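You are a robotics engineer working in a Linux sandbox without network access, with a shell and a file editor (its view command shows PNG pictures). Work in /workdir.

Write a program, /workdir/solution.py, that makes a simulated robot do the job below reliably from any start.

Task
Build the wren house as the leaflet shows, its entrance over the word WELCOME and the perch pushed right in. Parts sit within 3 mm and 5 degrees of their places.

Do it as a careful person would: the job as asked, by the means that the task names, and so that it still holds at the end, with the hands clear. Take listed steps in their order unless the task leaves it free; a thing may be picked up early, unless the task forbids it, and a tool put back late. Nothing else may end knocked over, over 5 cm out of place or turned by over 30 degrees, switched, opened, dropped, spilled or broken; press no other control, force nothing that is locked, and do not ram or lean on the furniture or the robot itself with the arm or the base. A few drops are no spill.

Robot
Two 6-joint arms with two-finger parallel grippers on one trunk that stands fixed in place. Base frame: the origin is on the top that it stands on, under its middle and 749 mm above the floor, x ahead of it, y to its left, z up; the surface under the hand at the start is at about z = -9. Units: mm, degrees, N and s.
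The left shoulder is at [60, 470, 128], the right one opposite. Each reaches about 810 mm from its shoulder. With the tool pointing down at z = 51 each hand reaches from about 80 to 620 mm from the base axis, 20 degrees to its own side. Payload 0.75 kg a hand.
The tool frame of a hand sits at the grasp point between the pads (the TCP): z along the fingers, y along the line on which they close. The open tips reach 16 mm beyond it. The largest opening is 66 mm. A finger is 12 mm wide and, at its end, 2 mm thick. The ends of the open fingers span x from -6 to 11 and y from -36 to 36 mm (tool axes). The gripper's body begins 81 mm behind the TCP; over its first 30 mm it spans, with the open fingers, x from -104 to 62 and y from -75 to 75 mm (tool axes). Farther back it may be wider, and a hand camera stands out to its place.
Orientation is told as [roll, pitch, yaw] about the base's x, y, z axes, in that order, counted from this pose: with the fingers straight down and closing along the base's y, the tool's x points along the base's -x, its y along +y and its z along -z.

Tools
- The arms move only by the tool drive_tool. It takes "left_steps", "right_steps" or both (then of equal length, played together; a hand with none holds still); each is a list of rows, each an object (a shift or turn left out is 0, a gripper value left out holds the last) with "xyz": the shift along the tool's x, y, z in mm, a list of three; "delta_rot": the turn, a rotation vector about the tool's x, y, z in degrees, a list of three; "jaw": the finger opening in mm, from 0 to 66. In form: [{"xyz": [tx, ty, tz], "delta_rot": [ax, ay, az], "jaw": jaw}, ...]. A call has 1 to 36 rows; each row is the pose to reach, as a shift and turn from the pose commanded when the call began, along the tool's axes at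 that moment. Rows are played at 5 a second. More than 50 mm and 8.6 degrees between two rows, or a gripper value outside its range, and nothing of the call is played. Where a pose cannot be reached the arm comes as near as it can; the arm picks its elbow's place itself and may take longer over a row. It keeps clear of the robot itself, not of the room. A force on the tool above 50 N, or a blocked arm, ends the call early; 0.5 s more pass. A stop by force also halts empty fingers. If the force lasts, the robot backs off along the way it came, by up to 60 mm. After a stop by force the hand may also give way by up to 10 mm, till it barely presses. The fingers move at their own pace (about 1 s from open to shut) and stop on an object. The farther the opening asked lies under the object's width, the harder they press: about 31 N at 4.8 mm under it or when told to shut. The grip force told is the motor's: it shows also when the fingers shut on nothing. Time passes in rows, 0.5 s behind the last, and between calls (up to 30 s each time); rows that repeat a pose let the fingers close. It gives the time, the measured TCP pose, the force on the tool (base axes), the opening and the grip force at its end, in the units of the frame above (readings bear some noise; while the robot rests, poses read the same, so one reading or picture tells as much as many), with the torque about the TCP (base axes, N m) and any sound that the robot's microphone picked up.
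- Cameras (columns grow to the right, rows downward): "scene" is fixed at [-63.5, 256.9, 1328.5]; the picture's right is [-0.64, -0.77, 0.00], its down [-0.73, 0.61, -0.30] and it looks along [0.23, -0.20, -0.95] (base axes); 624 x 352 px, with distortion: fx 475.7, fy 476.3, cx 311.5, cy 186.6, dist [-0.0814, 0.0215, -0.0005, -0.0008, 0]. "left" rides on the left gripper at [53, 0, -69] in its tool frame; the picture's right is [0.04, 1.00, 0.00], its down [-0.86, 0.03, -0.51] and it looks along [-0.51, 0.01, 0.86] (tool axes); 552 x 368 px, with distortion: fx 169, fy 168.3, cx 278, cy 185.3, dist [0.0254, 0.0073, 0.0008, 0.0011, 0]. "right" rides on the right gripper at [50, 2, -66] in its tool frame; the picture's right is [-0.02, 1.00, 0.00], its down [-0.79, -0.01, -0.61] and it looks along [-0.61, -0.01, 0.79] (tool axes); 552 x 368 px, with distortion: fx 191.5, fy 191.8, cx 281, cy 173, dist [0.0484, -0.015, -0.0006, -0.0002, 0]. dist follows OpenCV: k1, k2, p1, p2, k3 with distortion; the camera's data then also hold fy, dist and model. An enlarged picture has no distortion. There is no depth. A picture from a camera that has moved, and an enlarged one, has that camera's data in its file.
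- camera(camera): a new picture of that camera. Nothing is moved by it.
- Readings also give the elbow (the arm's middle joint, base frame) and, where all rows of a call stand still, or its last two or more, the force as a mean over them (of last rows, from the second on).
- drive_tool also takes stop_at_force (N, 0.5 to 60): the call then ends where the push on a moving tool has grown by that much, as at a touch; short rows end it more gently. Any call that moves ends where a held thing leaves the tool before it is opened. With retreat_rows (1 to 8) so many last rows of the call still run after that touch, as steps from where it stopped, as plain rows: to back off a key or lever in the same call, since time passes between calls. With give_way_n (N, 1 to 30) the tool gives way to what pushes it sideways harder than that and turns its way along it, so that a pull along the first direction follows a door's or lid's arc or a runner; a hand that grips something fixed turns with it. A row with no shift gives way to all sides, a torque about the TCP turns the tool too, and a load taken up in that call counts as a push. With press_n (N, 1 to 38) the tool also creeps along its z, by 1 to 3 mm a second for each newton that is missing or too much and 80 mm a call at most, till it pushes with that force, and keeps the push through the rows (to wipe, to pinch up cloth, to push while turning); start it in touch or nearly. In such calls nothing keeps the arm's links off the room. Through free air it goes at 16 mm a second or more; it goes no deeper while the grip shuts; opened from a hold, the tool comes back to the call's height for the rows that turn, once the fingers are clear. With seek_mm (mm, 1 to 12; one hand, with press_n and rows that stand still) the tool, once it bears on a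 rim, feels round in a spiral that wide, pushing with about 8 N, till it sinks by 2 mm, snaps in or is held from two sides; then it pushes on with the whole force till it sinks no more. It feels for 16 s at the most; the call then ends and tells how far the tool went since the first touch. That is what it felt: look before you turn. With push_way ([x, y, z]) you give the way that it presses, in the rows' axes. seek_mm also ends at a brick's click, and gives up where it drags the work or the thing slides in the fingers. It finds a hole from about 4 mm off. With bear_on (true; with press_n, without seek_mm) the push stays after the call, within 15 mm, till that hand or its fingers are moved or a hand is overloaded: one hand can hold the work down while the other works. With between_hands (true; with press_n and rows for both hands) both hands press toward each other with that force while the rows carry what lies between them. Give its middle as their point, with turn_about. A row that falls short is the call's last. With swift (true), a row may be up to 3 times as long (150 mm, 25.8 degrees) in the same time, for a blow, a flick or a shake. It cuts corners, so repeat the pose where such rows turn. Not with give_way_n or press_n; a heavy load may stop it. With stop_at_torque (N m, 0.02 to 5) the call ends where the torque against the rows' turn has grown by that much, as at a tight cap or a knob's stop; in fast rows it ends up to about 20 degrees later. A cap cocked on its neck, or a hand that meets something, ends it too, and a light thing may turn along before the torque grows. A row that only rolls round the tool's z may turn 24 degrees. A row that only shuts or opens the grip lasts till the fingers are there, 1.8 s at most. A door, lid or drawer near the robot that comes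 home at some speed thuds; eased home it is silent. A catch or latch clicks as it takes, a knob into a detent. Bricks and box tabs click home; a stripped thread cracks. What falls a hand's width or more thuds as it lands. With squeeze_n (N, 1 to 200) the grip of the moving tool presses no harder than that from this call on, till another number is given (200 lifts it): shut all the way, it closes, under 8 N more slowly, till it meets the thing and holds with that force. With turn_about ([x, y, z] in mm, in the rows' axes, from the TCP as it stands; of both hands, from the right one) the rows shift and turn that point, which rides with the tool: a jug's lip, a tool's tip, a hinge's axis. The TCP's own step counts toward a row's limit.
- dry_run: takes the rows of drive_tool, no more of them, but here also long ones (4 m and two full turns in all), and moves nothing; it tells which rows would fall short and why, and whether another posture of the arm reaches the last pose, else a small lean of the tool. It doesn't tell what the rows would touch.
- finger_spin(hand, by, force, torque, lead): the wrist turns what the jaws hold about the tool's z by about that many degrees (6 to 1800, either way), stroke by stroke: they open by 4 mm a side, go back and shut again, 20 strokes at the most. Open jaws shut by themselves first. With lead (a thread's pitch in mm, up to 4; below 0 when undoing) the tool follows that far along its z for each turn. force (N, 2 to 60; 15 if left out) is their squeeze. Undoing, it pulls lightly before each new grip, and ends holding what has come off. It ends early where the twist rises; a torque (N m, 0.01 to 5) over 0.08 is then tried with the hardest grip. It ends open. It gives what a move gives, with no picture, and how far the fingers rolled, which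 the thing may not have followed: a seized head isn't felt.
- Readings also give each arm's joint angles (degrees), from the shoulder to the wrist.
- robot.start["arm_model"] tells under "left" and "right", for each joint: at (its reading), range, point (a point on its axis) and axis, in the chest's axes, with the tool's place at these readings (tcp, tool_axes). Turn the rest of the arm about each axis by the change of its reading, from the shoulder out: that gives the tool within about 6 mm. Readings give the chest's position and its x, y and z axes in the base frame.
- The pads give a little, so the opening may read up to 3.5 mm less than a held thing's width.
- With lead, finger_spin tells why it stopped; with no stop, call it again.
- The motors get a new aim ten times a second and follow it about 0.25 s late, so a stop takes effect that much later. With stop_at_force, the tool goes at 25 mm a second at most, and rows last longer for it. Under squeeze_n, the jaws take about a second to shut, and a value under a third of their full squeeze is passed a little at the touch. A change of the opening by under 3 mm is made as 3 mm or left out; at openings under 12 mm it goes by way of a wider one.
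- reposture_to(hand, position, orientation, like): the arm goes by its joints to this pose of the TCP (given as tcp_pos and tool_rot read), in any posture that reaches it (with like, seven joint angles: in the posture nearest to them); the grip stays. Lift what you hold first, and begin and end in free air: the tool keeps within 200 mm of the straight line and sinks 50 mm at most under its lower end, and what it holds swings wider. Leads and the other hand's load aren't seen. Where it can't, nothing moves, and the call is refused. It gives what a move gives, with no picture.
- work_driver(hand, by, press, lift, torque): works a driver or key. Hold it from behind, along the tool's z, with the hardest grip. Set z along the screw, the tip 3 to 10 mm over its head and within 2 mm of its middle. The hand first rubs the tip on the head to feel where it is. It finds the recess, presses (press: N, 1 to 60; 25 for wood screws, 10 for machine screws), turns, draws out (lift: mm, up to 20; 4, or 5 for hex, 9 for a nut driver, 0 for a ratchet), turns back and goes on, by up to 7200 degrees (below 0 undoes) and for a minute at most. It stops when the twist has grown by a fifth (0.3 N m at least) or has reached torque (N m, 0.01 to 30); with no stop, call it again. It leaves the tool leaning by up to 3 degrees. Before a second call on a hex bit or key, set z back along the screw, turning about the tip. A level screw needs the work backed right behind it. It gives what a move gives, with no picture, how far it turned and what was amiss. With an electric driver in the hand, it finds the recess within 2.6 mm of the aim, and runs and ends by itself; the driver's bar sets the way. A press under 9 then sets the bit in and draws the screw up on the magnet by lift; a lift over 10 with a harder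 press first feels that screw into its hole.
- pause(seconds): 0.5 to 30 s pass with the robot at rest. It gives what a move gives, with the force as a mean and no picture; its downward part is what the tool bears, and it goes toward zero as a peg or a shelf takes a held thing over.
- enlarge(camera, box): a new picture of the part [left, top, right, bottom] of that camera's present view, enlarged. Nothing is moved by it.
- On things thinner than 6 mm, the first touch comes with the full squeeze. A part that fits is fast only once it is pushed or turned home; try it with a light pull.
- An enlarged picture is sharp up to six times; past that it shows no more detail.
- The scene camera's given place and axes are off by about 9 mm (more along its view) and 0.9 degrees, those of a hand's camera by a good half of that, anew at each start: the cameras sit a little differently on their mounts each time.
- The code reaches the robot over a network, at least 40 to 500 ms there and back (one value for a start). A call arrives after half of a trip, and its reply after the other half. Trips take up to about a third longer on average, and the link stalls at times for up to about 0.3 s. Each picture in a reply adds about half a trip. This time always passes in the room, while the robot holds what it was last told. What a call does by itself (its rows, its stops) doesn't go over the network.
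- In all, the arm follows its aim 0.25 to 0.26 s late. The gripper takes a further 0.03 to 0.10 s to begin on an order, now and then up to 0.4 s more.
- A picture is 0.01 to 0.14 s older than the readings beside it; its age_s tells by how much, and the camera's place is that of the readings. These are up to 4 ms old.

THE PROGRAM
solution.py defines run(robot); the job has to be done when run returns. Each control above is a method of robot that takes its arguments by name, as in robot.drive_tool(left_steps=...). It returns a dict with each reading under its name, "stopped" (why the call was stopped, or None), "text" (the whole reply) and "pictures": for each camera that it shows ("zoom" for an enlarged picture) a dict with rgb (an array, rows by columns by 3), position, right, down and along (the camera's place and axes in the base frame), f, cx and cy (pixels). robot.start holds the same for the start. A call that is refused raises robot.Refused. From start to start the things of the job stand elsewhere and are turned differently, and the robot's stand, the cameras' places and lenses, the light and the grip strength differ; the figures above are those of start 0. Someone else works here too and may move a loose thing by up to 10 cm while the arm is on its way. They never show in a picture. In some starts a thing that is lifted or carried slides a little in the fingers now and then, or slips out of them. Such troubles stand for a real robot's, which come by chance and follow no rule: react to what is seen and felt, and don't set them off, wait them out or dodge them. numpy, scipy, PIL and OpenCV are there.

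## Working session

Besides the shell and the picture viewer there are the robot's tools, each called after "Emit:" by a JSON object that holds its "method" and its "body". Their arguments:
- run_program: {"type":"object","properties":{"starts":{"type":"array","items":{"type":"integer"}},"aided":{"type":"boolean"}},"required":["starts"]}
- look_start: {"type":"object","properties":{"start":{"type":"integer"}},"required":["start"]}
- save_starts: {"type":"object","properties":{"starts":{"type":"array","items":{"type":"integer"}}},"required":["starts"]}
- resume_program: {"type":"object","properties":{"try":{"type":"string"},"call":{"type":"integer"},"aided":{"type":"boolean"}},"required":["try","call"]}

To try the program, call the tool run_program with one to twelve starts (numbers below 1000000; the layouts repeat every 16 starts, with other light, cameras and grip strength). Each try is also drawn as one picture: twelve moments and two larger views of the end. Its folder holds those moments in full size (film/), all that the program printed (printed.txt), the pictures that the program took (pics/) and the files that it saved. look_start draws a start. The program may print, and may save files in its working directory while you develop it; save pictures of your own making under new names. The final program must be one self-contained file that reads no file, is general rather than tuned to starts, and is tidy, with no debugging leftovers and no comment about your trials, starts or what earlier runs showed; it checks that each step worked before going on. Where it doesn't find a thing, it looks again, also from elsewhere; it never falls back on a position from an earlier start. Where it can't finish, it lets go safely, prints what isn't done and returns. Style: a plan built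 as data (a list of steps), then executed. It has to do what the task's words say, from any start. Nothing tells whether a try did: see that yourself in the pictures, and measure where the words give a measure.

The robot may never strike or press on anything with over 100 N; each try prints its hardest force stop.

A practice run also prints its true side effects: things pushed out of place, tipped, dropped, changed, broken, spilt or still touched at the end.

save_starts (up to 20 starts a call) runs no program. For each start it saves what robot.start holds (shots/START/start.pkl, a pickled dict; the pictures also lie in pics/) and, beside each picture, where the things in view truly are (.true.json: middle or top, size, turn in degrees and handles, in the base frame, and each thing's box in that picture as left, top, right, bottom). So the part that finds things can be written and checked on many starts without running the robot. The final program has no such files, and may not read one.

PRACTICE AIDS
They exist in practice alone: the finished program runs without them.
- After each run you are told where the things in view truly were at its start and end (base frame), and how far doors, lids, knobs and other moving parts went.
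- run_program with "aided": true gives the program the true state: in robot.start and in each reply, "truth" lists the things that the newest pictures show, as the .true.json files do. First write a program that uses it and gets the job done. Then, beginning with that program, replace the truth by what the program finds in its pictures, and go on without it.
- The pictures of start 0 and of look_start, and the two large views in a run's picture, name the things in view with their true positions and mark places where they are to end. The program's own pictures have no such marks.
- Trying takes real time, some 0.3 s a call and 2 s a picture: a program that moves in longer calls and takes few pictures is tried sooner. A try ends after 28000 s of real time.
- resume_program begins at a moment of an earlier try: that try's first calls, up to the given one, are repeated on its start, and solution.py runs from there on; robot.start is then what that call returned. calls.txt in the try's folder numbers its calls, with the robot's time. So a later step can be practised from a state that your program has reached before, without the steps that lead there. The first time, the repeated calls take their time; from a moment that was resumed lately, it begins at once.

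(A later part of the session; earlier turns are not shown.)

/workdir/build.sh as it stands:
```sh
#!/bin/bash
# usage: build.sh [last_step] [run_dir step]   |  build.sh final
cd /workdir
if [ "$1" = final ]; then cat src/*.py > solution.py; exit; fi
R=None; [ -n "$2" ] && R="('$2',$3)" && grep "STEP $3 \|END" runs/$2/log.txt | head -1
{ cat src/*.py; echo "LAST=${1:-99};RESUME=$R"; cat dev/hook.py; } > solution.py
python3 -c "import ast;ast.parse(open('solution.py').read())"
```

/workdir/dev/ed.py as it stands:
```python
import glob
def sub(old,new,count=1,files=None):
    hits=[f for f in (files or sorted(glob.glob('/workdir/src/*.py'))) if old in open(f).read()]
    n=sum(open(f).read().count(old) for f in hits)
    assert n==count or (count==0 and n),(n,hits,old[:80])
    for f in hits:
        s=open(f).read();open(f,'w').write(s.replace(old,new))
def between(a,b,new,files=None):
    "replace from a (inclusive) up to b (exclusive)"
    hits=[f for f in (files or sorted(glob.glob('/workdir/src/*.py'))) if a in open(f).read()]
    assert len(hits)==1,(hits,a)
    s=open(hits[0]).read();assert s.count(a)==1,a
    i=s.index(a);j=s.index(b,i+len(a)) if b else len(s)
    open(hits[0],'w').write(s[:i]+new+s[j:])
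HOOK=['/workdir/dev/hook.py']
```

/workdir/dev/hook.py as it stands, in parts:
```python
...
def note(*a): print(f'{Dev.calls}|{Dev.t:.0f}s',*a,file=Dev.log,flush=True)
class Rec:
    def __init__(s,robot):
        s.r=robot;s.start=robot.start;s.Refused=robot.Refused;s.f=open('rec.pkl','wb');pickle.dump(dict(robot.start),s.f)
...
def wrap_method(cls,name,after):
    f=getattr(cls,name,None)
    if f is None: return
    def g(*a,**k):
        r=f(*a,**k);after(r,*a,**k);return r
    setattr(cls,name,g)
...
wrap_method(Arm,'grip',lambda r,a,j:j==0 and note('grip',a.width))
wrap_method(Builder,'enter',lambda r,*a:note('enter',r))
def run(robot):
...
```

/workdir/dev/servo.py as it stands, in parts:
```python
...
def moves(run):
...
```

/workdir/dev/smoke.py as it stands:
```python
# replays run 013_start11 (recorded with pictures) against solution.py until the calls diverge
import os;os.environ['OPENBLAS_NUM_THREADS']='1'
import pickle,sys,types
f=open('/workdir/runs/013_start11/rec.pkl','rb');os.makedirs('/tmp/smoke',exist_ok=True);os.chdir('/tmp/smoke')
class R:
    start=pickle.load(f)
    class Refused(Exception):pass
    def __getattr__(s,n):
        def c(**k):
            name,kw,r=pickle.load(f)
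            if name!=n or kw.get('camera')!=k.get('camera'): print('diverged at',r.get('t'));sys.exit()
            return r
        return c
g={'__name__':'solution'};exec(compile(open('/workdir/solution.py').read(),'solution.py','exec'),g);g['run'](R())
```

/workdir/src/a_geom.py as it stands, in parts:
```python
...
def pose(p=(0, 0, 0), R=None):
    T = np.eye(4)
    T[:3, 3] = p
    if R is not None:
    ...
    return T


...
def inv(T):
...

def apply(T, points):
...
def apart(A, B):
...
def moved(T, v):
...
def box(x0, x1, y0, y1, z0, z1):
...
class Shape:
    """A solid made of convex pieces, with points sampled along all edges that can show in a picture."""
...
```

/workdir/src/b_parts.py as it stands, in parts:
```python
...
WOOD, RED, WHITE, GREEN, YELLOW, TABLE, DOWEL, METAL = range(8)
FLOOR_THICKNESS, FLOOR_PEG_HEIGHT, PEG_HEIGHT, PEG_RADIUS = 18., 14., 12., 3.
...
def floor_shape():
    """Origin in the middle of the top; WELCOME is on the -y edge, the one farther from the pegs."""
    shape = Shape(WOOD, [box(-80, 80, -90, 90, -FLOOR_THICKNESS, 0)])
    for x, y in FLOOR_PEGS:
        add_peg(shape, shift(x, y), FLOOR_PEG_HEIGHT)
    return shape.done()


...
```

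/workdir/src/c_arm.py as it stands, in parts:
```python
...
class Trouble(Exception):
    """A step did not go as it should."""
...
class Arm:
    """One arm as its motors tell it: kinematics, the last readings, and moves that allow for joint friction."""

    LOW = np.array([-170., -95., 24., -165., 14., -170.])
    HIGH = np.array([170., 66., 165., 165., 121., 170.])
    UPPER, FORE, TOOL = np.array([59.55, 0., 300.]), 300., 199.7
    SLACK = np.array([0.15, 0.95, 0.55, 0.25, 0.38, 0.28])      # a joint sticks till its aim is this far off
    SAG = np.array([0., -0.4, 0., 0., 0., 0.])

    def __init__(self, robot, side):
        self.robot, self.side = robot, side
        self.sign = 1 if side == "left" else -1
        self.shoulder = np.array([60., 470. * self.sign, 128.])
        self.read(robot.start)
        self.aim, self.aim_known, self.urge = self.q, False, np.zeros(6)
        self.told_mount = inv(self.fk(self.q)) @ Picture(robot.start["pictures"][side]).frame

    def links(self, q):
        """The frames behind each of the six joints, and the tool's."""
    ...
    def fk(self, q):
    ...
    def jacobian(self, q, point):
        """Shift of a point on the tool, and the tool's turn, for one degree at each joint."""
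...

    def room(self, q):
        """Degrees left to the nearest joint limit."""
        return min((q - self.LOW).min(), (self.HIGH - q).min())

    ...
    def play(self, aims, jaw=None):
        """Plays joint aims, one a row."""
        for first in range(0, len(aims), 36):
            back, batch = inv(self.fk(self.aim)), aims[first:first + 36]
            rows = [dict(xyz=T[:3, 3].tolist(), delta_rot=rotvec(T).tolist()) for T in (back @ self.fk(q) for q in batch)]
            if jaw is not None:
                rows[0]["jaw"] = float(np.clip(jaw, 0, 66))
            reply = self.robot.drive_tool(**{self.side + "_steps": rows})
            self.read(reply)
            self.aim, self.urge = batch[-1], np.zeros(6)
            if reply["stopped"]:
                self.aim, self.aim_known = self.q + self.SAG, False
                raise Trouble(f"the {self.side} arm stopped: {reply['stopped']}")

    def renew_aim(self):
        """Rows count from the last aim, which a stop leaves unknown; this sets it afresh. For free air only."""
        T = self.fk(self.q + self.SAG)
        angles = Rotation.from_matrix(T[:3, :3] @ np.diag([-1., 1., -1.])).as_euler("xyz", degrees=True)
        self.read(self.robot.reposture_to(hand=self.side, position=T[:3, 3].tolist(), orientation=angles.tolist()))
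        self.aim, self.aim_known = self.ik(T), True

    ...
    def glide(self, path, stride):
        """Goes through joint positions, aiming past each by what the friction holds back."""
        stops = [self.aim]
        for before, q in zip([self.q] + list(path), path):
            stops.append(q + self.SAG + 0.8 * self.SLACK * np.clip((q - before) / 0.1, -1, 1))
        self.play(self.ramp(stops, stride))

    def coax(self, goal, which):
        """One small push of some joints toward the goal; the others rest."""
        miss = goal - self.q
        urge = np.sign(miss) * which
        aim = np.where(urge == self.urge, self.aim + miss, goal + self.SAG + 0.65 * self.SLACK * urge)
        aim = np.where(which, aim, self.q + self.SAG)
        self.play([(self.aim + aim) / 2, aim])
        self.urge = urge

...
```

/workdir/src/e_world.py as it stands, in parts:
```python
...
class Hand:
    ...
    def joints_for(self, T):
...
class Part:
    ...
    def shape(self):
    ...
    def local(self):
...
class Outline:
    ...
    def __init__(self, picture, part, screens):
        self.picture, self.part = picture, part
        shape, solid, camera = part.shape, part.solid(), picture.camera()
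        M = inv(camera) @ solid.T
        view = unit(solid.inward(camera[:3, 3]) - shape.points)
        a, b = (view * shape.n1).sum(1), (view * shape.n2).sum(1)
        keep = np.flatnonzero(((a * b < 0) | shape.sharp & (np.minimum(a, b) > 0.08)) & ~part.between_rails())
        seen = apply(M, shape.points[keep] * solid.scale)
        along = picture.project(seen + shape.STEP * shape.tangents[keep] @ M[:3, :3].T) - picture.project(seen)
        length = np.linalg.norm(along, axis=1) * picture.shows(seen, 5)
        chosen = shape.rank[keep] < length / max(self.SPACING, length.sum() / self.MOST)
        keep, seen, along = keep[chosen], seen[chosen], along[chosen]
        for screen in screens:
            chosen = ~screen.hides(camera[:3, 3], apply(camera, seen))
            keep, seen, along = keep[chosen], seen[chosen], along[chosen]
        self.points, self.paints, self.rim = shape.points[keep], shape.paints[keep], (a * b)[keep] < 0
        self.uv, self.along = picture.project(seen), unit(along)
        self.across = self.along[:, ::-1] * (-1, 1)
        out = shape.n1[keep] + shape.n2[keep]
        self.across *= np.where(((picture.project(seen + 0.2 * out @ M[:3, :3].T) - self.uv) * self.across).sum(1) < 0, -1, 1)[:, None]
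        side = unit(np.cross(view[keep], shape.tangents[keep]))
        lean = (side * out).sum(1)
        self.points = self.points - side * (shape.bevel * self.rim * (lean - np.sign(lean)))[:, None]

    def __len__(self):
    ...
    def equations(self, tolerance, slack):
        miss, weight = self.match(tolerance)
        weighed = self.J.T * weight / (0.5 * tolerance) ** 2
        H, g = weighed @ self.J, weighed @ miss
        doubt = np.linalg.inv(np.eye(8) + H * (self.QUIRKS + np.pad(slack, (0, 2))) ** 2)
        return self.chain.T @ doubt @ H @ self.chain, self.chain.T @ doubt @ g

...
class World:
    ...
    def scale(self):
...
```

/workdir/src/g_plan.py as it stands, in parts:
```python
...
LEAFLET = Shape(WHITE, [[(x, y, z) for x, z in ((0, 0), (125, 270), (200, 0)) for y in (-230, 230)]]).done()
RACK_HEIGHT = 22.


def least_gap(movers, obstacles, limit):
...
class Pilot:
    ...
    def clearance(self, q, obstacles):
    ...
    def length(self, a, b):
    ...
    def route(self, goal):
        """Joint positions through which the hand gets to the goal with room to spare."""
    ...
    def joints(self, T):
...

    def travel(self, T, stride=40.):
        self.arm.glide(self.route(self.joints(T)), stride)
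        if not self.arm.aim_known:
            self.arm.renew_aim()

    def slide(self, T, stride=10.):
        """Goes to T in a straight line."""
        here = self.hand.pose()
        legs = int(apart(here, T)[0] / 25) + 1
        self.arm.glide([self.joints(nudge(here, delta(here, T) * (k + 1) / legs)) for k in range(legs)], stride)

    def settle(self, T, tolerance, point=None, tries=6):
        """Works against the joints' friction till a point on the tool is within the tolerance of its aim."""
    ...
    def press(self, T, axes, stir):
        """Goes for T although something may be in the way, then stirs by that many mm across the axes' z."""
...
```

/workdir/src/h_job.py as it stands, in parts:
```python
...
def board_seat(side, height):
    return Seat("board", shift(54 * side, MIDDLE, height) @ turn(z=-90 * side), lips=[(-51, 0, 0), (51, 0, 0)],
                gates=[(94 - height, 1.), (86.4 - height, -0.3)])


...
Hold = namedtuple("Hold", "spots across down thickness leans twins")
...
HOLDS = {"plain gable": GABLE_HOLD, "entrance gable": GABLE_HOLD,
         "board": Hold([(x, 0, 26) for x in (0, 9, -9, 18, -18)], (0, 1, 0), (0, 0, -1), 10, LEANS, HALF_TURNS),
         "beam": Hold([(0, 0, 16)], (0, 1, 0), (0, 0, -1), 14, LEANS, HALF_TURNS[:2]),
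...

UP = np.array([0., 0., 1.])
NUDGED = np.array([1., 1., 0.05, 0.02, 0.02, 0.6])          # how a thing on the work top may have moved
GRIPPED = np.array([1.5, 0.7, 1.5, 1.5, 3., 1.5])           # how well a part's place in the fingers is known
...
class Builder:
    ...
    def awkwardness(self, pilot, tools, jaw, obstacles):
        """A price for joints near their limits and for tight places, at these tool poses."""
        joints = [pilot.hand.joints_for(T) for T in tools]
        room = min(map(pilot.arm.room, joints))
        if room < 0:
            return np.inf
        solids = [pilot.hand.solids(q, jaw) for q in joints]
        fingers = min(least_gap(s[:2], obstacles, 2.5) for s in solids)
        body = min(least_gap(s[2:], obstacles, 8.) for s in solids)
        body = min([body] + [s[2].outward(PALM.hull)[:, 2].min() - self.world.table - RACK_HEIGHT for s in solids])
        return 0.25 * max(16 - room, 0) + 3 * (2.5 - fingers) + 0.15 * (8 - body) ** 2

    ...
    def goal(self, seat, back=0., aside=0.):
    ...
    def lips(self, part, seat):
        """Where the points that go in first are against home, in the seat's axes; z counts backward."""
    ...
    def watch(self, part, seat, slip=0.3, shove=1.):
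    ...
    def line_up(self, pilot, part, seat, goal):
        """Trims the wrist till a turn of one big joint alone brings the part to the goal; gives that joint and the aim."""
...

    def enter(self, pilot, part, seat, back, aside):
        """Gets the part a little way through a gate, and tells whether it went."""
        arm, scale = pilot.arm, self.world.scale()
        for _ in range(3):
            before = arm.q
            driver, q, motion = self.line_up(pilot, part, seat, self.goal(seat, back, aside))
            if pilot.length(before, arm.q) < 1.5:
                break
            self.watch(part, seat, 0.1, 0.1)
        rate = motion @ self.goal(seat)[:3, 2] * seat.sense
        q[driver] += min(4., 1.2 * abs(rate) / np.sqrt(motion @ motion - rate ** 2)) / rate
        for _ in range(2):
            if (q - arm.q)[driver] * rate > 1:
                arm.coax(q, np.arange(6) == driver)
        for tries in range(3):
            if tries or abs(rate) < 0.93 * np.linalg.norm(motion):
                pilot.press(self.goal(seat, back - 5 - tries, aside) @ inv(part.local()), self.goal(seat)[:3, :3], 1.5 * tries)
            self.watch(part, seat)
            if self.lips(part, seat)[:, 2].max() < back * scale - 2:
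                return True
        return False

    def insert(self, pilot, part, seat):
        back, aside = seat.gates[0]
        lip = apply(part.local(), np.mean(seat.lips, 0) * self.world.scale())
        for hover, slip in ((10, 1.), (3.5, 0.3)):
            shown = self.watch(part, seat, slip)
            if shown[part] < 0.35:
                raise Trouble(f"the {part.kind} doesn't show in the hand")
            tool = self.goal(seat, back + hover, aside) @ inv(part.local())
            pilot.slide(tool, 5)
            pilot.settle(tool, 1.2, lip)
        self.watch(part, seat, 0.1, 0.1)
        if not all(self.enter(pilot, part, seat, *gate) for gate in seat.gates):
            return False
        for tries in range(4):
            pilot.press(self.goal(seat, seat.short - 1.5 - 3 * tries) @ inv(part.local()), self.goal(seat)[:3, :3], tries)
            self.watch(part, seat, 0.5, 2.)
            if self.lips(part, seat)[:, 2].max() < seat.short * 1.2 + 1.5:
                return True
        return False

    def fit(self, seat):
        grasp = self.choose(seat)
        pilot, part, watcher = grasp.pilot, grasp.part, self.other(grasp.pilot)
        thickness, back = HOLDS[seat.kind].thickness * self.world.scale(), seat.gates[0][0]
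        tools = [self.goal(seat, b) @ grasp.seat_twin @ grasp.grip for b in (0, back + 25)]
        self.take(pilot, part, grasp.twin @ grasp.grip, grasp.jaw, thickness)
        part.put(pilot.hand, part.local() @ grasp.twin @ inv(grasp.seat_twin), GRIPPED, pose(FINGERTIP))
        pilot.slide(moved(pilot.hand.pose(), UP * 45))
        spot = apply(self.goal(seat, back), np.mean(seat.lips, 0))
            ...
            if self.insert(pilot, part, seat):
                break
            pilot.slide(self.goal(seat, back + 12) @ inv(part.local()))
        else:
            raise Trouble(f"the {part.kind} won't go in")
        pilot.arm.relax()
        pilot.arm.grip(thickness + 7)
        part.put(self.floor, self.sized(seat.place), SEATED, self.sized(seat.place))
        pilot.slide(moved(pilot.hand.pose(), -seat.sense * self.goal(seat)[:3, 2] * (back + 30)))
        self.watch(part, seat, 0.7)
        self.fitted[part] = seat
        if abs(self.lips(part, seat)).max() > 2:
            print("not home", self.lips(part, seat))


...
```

View /workdir/pics/a.png

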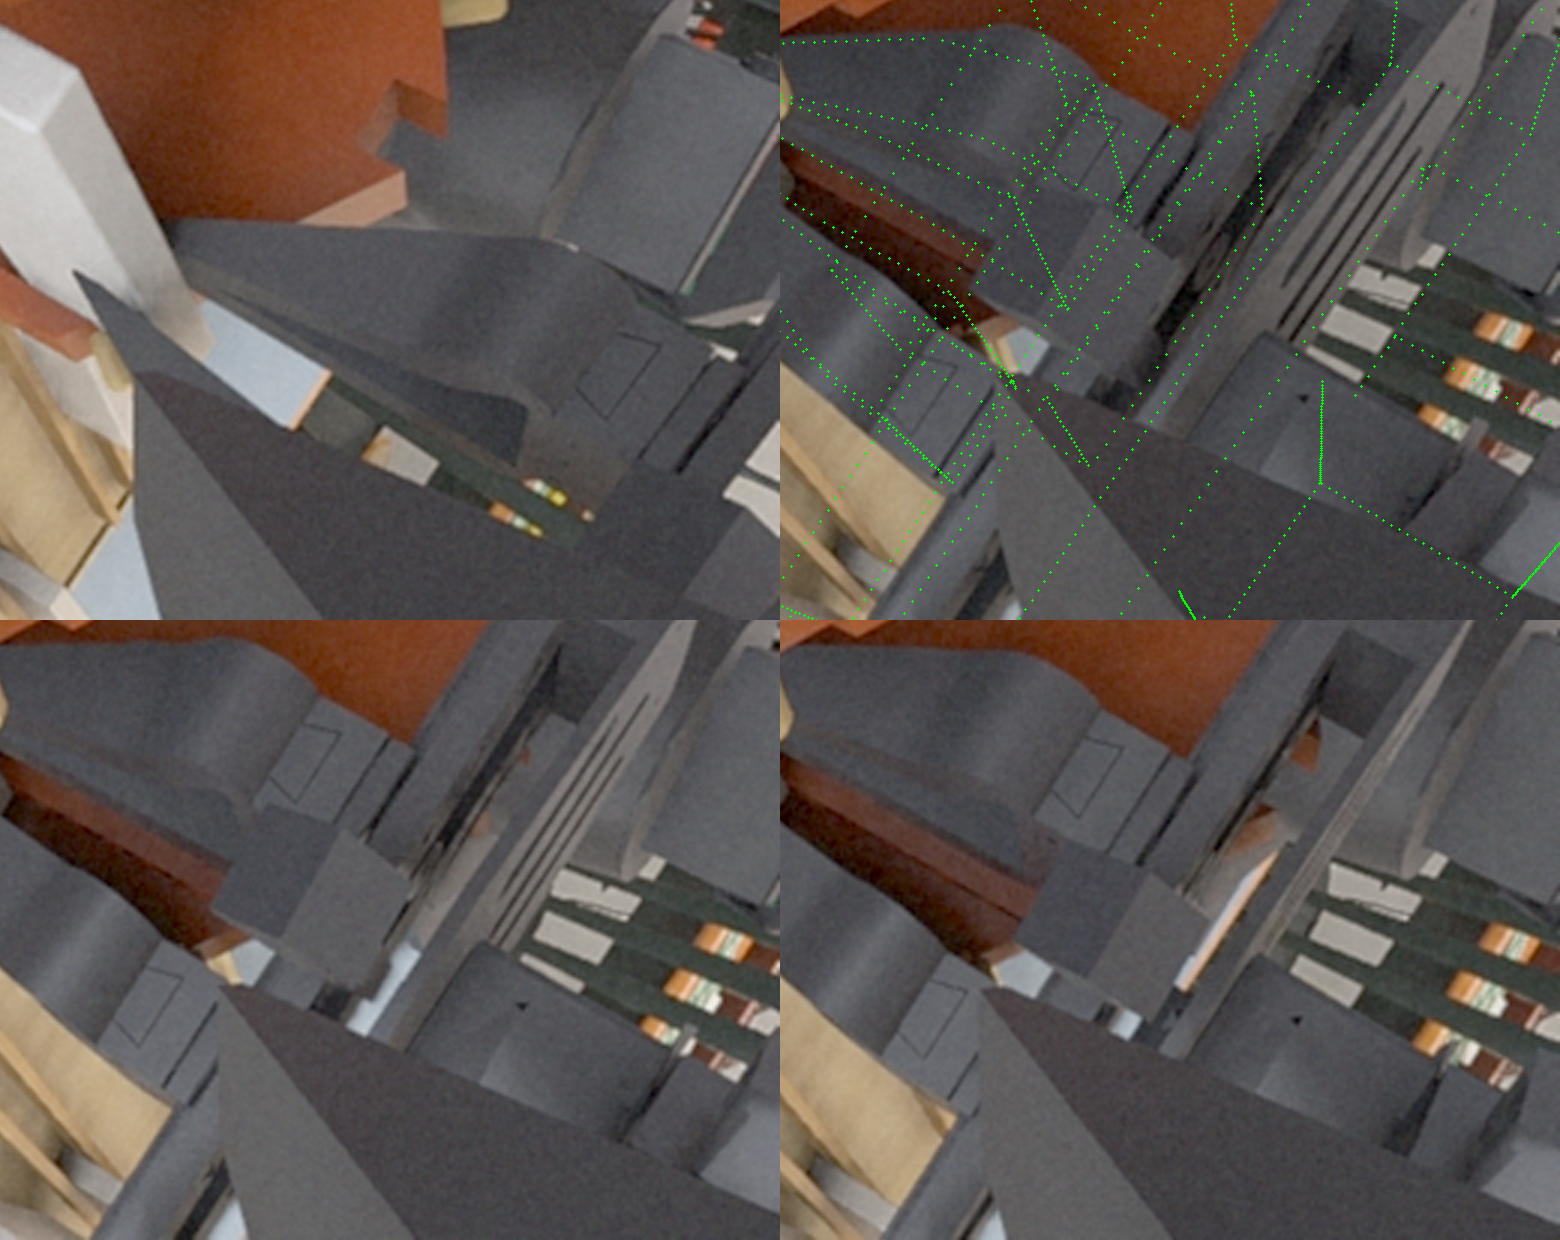

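```bash
cd /workdir/dev && cat > t_servo5.py <<'E'
from servo import *
from scipy.optimize import least_squares
def lever(a,q):
    L=a.links(q);out=np.zeros(6)
    for link,m,p in((1,.9,(30,0,200)),(2,.8,(0,0,170)),(5,1.,(0,0,80))):
        out[:link+1]+=-np.degrees(a.jacobian(q,apply(L[link],p))[2,:link+1])*m*9.81e-3
    return out
M={r:[m for m in moves(r) if len(m['aims'])>4 and abs(m['q']-m['q0']).max()>2.5] for r in sys.argv[1:]}
for j in range(6):
    rows=[(k,m['side']=='left',lever(m['arm'],m['q'])[j],np.sign((m['aims'][-1]-m['aims'][-3])[j]),(m['aims'][-1]-m['q'])[j]) for k,r in enumerate(M) for m in M[r] if (m['q']-m['q0'])[j]*np.sign((m['aims'][-1]-m['aims'][-3])[j])>.4]
    k,l,t,s,e=np.array(rows).T;A=np.c_[np.ones_like(t),t,s,s*abs(t)]
    f=least_squares(lambda p:A@p-e,np.zeros(4),loss='soft_l1',f_scale=.15);r=e-A@f.x
    print(j+1,len(e),f.x.round(3).tolist(),'t',np.percentile(t,[5,50,95]),'mad',np.median(abs(r)).round(2),'runs',np.array([np.median(r[k==i]) for i in range(len(M))]),np.array([np.median((r*s)[k==i]) for i in range(len(M))]))
E
python3 t_servo5.py 015_start4 015_start11 015_start1 015_start0 013_start11 013_start0
```

```text
1 176 [-0.0, 0.0, 0.118, 0.0] t [0. 0. 0.] mad 0.07 runs [-0.01 -0.01  0.04 -0.04  0.02 -0.04] [ 0.07 -0.02 -0.05  0.01 -0.02 -0.02]
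2 259 [-0.178, -0.099, 0.301, 0.064] t [ 3.78  7.44 10.17] mad 0.13 runs [-0.06  0.07  0.02 -0.03 -0.   -0.07] [-0.04  0.04 -0.    0.03 -0.01 -0.02]
3 264 [-0.098, -0.089, -0.048, 0.122] t [3.75 4.22 4.4 ] mad 0.18 runs [ 0.08 -0.13  0.   -0.02 -0.01 -0.  ] [-0.03  0.05 -0.04  0.1  -0.07  0.02]
4 171 [-0.016, -0.647, 0.121, 0.2] t [-0.49 -0.01  0.24] mad 0.09 runs [ 0.02 -0.05 -0.01  0.05 -0.08  0.05] [-0.02 -0.01  0.01  0.01 -0.05  0.05]
5 263 [0.009, -0.364, 0.149, 0.378] t [-0.14 -0.01  0.14] mad 0.14 runs [-0.02  0.03  0.01 -0.05  0.03 -0.01] [ 0.01  0.04 -0.07  0.02  0.03 -0.03]
6 192 [-0.01, 0.001, 0.218, 0.0] t [-0.  0.  0.] mad 0.13 runs [-0.01  0.02  0.    0.02  0.02 -0.03] [ 0.04 -0.02 -0.03 -0.04  0.01  0.06]
```

```bash
cd /workdir/dev && python3 - <<'E'
from ed import *
between("    SLACK = np.array([0.15, 0.95","\n    def __init__(self, robot, side)",'''    WEIGHTS = [(1, 8.8, (30, 0, 200)), (2, 7.8, (0, 0, 170)), (5, 9.8, (0, 0, 80))]      # link, newtons, where
    SAG = np.array([0., 0.12, 0.112, 0.65, 0.4, 0.])            # degrees that a joint yields for each N m
    SLACK = np.array([0.12, 0.3, 0.15, 0.12, 0.15, 0.22])       # a joint sticks till its aim is this far off,
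    DRAG = np.array([0., 0.064, 0.075, 0.2, 0.35, 0.])          # and this much farther for each N m
''')
between("    def room(self, q):","        \"\"\"Degrees left",'''    def lead(self, q, way=0.):
        """The aim at which joints that move this way (-1, 1, or 0 for at rest) come to stand at q."""
        frames, load = self.links(q), np.zeros(6)
        for link, weight, where in self.WEIGHTS:
            load[:link + 1] -= weight / 1000 * np.degrees(self.jacobian(q, apply(frames[link], where))[2, :link + 1])
        return q - self.SAG * load + way * (self.SLACK + self.DRAG * abs(load))

    def room(self, q):
''')
sub("self.aim, self.aim_known = self.q + self.SAG, False","self.aim, self.aim_known = self.lead(self.q), False")
sub("T = self.fk(self.q + self.SAG)","T = self.fk(self.lead(self.q))")
sub("""            stops.append(q + self.SAG + 0.8 * self.SLACK * np.clip((q - before) / 0.1, -1, 1))
""","""            stops += [self.lead(end, np.clip((q - before) / 0.1, -1, 1)) for end in (before, q)]
""")
sub("""        aim = np.where(urge == self.urge, self.aim + miss, goal + self.SAG + 0.65 * self.SLACK * urge)
        aim = np.where(which, aim, self.q + self.SAG)
""","""        aim = np.where(urge == self.urge, self.aim + miss, self.lead(goal, urge))
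        aim = np.where(which, aim, self.lead(self.q))
""")
sub("shape = Shape(WOOD, [box(-80, 80, -90, 90, -FLOOR_THICKNESS, 0)])","shape = Shape(WOOD, [box(-80, 80, -90, 90, -FLOOR_THICKNESS, 0)], 2.)")
sub("""        self.points = self.points - side * (shape.bevel * self.rim * (lean - np.sign(lean)))[:, None]
""","""        bevel = shape.bevel * (self.paints == shape.paint)
        self.points = self.points - side * (bevel * np.where(self.rim, lean - np.sign(lean), 0.3 * lean))[:, None]
        self.trust = np.where(self.rim, 1., 1 / (1 + 2 * bevel))
""")
sub("weighed = self.J.T * weight / (0.5 * tolerance) ** 2","weighed = self.J.T * weight * self.trust / (0.5 * tolerance) ** 2")
between("    def travel(self, T, stride=40.):","    def slide(self",'''    def headroom(self, T):
        """The lowest place straight over T that has room to spare, or T itself if there is no way up."""
        obstacles, gaps = self.obstacles(), []
        for up in range(0, 181, 10):
            q = self.hand.joints_for(moved(T, UP * up))
            gaps.append(self.clearance(q, obstacles))
            if up and (self.arm.room(q) < 1 or gaps[-1] < min(gaps[0] - 1, 2)):
                break
            if gaps[-1] >= self.MARGIN:
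                return moved(T, UP * up)
        return T

    def travel(self, T, stride=40.):
        self.slide(self.headroom(self.hand.pose()), 14)
        over = self.headroom(T)
        self.arm.glide(self.route(self.joints(over)), stride)
        if not self.arm.aim_known:
            self.arm.renew_aim()
        if over[2, 3] > T[2, 3]:
            self.slide(T)

''')
sub("""        legs = int(apart(here, T)[0] / 25) + 1
        self.arm.glide(""","""        legs = int(np.ceil((sum(apart(here, T)) - 0.3) / 25))
        if legs:
            self.arm.glide(""")
sub("UP = np.array([0., 0., 1.])\n","")
sub("RACK_HEIGHT = 22.\n","RACK_HEIGHT = 22.\nUP = np.array([0., 0., 1.])\n")
sub("""                gates=[(94 - height, 1.), (86.4 - height, -0.3)])""","""                gates=[(94 - height, 1.), (86.4 - height, -0.3)], short=0 if height else 10)""")
sub("Hold([(x, 0, 26) for","Hold([(x, 0, 28) for")
sub("""        fingers = min(least_gap(s[:2], obstacles, 2.5) for s in solids)
""","""        fingers = min(least_gap(s[:2], obstacles, 8.) for s in solids)
""")
sub("3 * (2.5 - fingers) + 0.15 * (8 - body) ** 2","3 * max(2.5 - fingers, 0) + 0.3 * (8 - fingers) + 0.15 * (8 - body) ** 2")
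between("    def enter(self, pilot, part, seat, back, aside):","    def fit(self, seat):",'''    def enter(self, pilot, part, seat, back, aside):
        """Gets the part a little way through a gate, and tells whether it went."""
        def through():
            return self.lips(part, seat)[:, 2].max() < back * self.world.scale() - 2

        arm = pilot.arm
        for _ in range(3):
            if through():
                return True
            before = arm.q
            driver, q, motion = self.line_up(pilot, part, seat, self.goal(seat, back, aside))
            if pilot.length(before, arm.q) < 5:
                break
            self.watch(part, seat, 0.1)
        rate = motion @ self.goal(seat)[:3, 2] * seat.sense
        q[driver] += min(4., 1.2 * abs(rate) / np.sqrt(motion @ motion - rate ** 2)) / rate
        for _ in range(2):
            if (q - arm.q)[driver] * rate > 1:
                arm.coax(q, np.arange(6) == driver)
        for tries in range(3):
            if tries or abs(rate) < 0.93 * np.linalg.norm(motion):
                pilot.press(self.goal(seat, back - 5 - tries, aside) @ inv(part.local()), self.goal(seat)[:3, :3], 1.5 * tries)
            self.watch(part, seat, shove=2.)
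            if through():
                return True
        return False

    def insert(self, pilot, part, seat):
        back, aside = seat.gates[0]
        lip = apply(part.local(), np.mean(seat.lips, 0) * self.world.scale())
        for hover, slip in ((10, 1.), (3.5, 0.3)):
            shown = self.watch(part, seat, slip)
            if shown[part] < 0.35:
                raise Trouble(f"the {part.kind} doesn't show in the hand")
            tool = self.goal(seat, back + hover, aside) @ inv(part.local())
            pilot.slide(tool, 5)
            pilot.settle(tool, 0.7 + hover / 5, lip)
        self.watch(part, seat, 0.1)
        if not all(self.enter(pilot, part, seat, *gate) for gate in seat.gates):
            return False
        for tries in range(3):
            pilot.press(self.goal(seat, seat.short - 1 - 3 * tries) @ inv(part.local()), self.goal(seat)[:3, :3], tries)
            self.watch(part, seat, 0.5, 2.)
            if self.lips(part, seat)[:, 2].max() < seat.short * 1.3 + 1.5:
                break
        return self.lips(part, seat)[:, 2].max() < seat.gates[-1][0] * self.world.scale() - 2

''')
sub("""-seat.sense * self.goal(seat)[:3, 2] * (back + 30)))
        self.watch(part, seat, 0.7)""","""-seat.sense * self.goal(seat)[:3, 2] * (back + 30)))
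        self.watch(part, seat, 0.7, 2.)""")
sub("wrap_method(Builder,'enter',lambda r,*a:note('enter',r))","wrap_method(Builder,'enter',lambda r,*a:r or note('enter',r))",1,HOOK)
E
cd .. && ./build.sh && python3 dev/smoke.py; tail -3 /tmp/smoke/log.txt
```

```text
diverged at None
67|123s see 3 floor=0.88 @[349.9 20.7 14.1 -92.4]
76|134s see 4 floor=0.83 @[350. 20.8 14.1 -92.5]
84|143s see 5 floor=0.77 @[350.2 20.5 14.1 -92.5]
```

Emit:
{"method": "run_program", "body": {"starts": [0,11,1,4]}}

```text
start 0: the program ran to its end; ended at 760 s after 551 calls; force stops 0; side effects: wren slat3 is still touched; picture: runs/016_start0/film.png
truly, at the start (base frame, mm): wren house floor middle [334.0, -75.0, 7.0], turned -94.0 degrees; entrance gable middle [370.0, 228.0, 61.0], turned 87.0 degrees; plain gable middle [406.0, 223.0, 61.0], turned -96.0 degrees; side board middle [303.0, 295.0, 19.0], turned 87.0 degrees; side board middle [296.0, 167.0, 19.0], turned 87.0 degrees; side board middle [243.0, 298.0, 19.0], turned -93.0 degrees; side board middle [236.0, 170.0, 19.0], turned -93.0 degrees; roof slat middle [389.0, -192.0, 12.0], turned 88.0 degrees; roof slat middle [375.0, -273.0, 12.0], turned 88.0 degrees; roof slat middle [372.0, -334.0, 12.0], turned 88.0 degrees; roof slat middle [366.0, -417.0, 12.0], turned 70.0 degrees; ridge beam middle [200.0, -263.0, 20.0], turned 88.0 degrees; chimney pot middle [254.0, -260.0, 17.0], turned -41.0 degrees; perch middle [221.0, -359.0, 5.0], turned 104.0 degrees; roof rack middle [315.0, -301.0, -1.0], turned -92.0 degrees; wall rack middle [335.0, 229.0, 1.0], turned -93.0 degrees
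truly, at the end (base frame, mm): wren house floor middle [242.0, -13.0, 7.0], turned 0.0 degrees; entrance gable middle [241.0, -54.0, 71.0], turned -1.0 degrees; plain gable middle [242.0, 58.0, 71.0], turned 179.0 degrees; side board middle [188.0, 2.0, 69.0], turned -91.0 degrees; side board middle [296.0, 1.0, 29.0], turned 90.0 degrees; side board middle [187.0, 2.0, 29.0], turned -90.0 degrees; side board middle [296.0, 1.0, 69.0], turned 89.0 degrees; roof slat middle [305.0, 1.0, 99.0], turned 179.0 degrees; roof slat middle [375.0, -273.0, 12.0], turned 88.0 degrees; roof slat middle [372.0, -334.0, 12.0], turned 88.0 degrees; roof slat middle [366.0, -418.0, 56.0], turned 70.0 degrees; ridge beam middle [242.0, 2.0, 137.0], turned 89.0 degrees; chimney pot middle [254.0, -260.0, 17.0], turned -41.0 degrees; perch middle [221.0, -359.0, 5.0], turned 104.0 degrees; roof rack middle [315.0, -301.0, -1.0], turned -92.0 degrees; wall rack middle [349.0, 228.0, 1.0], turned -91.0 degrees
step 7 the board had been moved
step 10 the right hand finds no free way

start 11: the program ran to its end; ended at 774 s after 568 calls; force stops 0; side effects: wren slat0 is still touched; picture: runs/016_start11/film.png
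truly, at the start (base frame, mm): wren house floor middle [353.0, 23.0, 12.0], turned -92.0 degrees; entrance gable middle [391.0, 300.0, 65.0], turned 89.0 degrees; plain gable middle [456.0, 299.0, 65.0], turned -91.0 degrees; side board middle [322.0, 365.0, 24.0], turned 89.0 degrees; side board middle [387.0, 189.0, 24.0], turned -10.0 degrees; side board middle [262.0, 366.0, 24.0], turned -91.0 degrees; side board middle [260.0, 238.0, 24.0], turned -91.0 degrees; roof slat middle [416.0, -151.0, 16.0], turned -84.0 degrees; roof slat middle [410.0, -216.0, 16.0], turned 89.0 degrees; roof slat middle [400.0, -273.0, 16.0], turned 93.0 degrees; roof slat middle [414.0, -345.0, 16.0], turned 94.0 degrees; ridge beam middle [227.0, -219.0, 24.0], turned 96.0 degrees; chimney pot middle [298.0, -202.0, 21.0], turned 119.0 degrees; perch middle [259.0, -330.0, 9.0], turned 81.0 degrees; roof rack middle [343.0, -245.0, 3.0], turned -91.0 degrees; wall rack middle [356.0, 300.0, 6.0], turned -91.0 degrees
truly, at the end (base frame, mm): wren house floor middle [249.0, 3.0, 12.0], turned 0.0 degrees; entrance gable middle [249.0, -38.0, 75.0], turned 0.0 degrees; plain gable middle [249.0, 74.0, 75.0], turned 180.0 degrees; side board middle [303.0, 17.0, 74.0], turned -90.0 degrees; side board middle [303.0, 18.0, 34.0], turned -90.0 degrees; side board middle [195.0, 17.0, 74.0], turned 90.0 degrees; side board middle [195.0, 17.0, 34.0], turned -90.0 degrees; roof slat middle [417.0, -151.0, 60.0], turned -84.0 degrees; roof slat middle [410.0, -216.0, 16.0], turned 89.0 degrees; roof slat middle [400.0, -273.0, 16.0], turned 93.0 degrees; roof slat middle [312.0, 17.0, 104.0], turned 0.0 degrees; ridge beam middle [249.0, 18.0, 142.0], turned 90.0 degrees; chimney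 pot middle [298.0, -202.0, 21.0], turned 119.0 degrees; perch middle [259.0, -330.0, 9.0], turned 81.0 degrees; roof rack middle [343.0, -245.0, 3.0], turned -91.0 degrees; wren house leaflet middle [617.0, 27.0, 128.0], turned -91.0 degrees
not home [[-1.3 -0.1 -2.3]
 [-1.3  0.1  0.6]]
step 10 the right hand finds no free way

start 1: the program ran to its end; ended at 716 s after 451 calls; force stops 0; side effects: none; picture: runs/016_start1/film.png
truly, at the start (base frame, mm): wren house floor middle [368.0, -30.0, 12.0], turned -87.0 degrees; entrance gable middle [388.0, 279.0, 66.0], turned 90.0 degrees; plain gable middle [454.0, 280.0, 66.0], turned -90.0 degrees; side board middle [341.0, 259.0, 24.0], turned -83.0 degrees; side board middle [317.0, 214.0, 24.0], turned 90.0 degrees; side board middle [256.0, 344.0, 24.0], turned -90.0 degrees; side board middle [256.0, 214.0, 24.0], turned -90.0 degrees; roof slat middle [421.0, -142.0, 15.0], turned 93.0 degrees; roof slat middle [412.0, -231.0, 15.0], turned 94.0 degrees; roof slat middle [416.0, -296.0, 15.0], turned 93.0 degrees; roof slat middle [413.0, -361.0, 15.0], turned 88.0 degrees; ridge beam middle [241.0, -227.0, 24.0], turned 90.0 degrees; chimney pot middle [282.0, -265.0, 21.0], turned 73.0 degrees; perch middle [278.0, -328.0, 9.0], turned 100.0 degrees; roof rack middle [360.0, -261.0, 3.0], turned -90.0 degrees; wall rack middle [352.0, 279.0, 6.0], turned -90.0 degrees
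truly, at the end (base frame, mm): wren house floor middle [249.0, -16.0, 12.0], turned 0.0 degrees; entrance gable middle [250.0, -60.0, 77.0], turned 0.0 degrees; plain gable middle [250.0, 56.0, 76.0], turned -180.0 degrees; side board middle [195.0, -5.0, 115.0], turned 90.0 degrees; side board middle [195.0, -3.0, 75.0], turned 90.0 degrees; side board middle [195.0, -1.0, 34.0], turned -90.0 degrees; side board middle [304.0, -1.0, 34.0], turned -90.0 degrees; roof slat middle [421.0, -142.0, 15.0], turned 93.0 degrees; roof slat middle [412.0, -231.0, 15.0], turned 94.0 degrees; roof slat middle [416.0, -296.0, 15.0], turned 93.0 degrees; roof slat middle [413.0, -361.0, 15.0], turned 88.0 degrees; ridge beam middle [241.0, -227.0, 24.0], turned 90.0 degrees; chimney pot middle [282.0, -265.0, 21.0], turned 73.0 degrees; perch middle [278.0, -328.0, 9.0], turned 100.0 degrees; roof rack middle [360.0, -261.0, 3.0], turned -90.0 degrees; wall rack middle [352.0, 279.0, 6.0], turned -90.0 degrees
step 5 a place is out of the left hand's reach
step 7 no hand can take the board to its place
step 7 no hand can take the board to its place
step 7 no hand can take the board to its place

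start 4: the program ran to its end; ended at 659 s after 529 calls; force stops 0; side effects: wren ridge is still touched; picture: runs/016_start4/film.png
truly, at the start (base frame, mm): wren house floor middle [405.0, 13.0, 7.0], turned -97.0 degrees; entrance gable middle [428.0, 275.0, 57.0], turned 83.0 degrees; plain gable middle [489.0, 268.0, 57.0], turned -97.0 degrees; side board middle [370.0, 342.0, 18.0], turned 83.0 degrees; side board middle [391.0, 270.0, 18.0], turned 93.0 degrees; side board middle [314.0, 349.0, 18.0], turned -97.0 degrees; side board middle [300.0, 230.0, 18.0], turned -97.0 degrees; roof slat middle [390.0, -182.0, 11.0], turned 85.0 degrees; roof slat middle [397.0, -238.0, 11.0], turned 83.0 degrees; roof slat middle [389.0, -298.0, 11.0], turned 83.0 degrees; roof slat middle [366.0, -364.0, 11.0], turned 75.0 degrees; ridge beam middle [228.0, -222.0, 19.0], turned 86.0 degrees; chimney pot middle [268.0, -261.0, 16.0], turned -17.0 degrees; perch middle [237.0, -335.0, 5.0], turned -97.0 degrees; roof rack middle [333.0, -260.0, -1.0], turned -97.0 degrees; wall rack middle [396.0, 279.0, 1.0], turned -97.0 degrees
truly, at the end (base frame, mm): wren house floor middle [252.0, 1.0, 7.0], turned 0.0 degrees; entrance gable middle [252.0, -37.0, 66.0], turned 0.0 degrees; plain gable middle [252.0, 69.0, 66.0], turned 180.0 degrees; side board middle [201.0, 15.0, 65.0], turned -90.0 degrees; side board middle [302.0, 15.0, 65.0], turned -90.0 degrees; side board middle [302.0, 15.0, 27.0], turned -90.0 degrees; side board middle [201.0, 16.0, 27.0], turned -90.0 degrees; roof slat middle [390.0, -182.0, 11.0], turned 85.0 degrees; roof slat middle [397.0, -238.0, 11.0], turned 83.0 degrees; roof slat middle [389.0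, -298.0, 11.0], turned 83.0 degrees; roof slat middle [366.0, -364.0, 11.0], turned 75.0 degrees; ridge beam middle [252.0, 18.0, 140.0], turned 90.0 degrees; chimney pot middle [268.0, -261.0, 16.0], turned -17.0 degrees; perch middle [237.0, -335.0, 5.0], turned -97.0 degrees; wall rack middle [395.0, 279.0, 1.0], turned -97.0 degrees; roof rack middle [333.0, -260.0, -1.0], turned -97.0 degrees
step 8 a place is out of the right hand's reach
```

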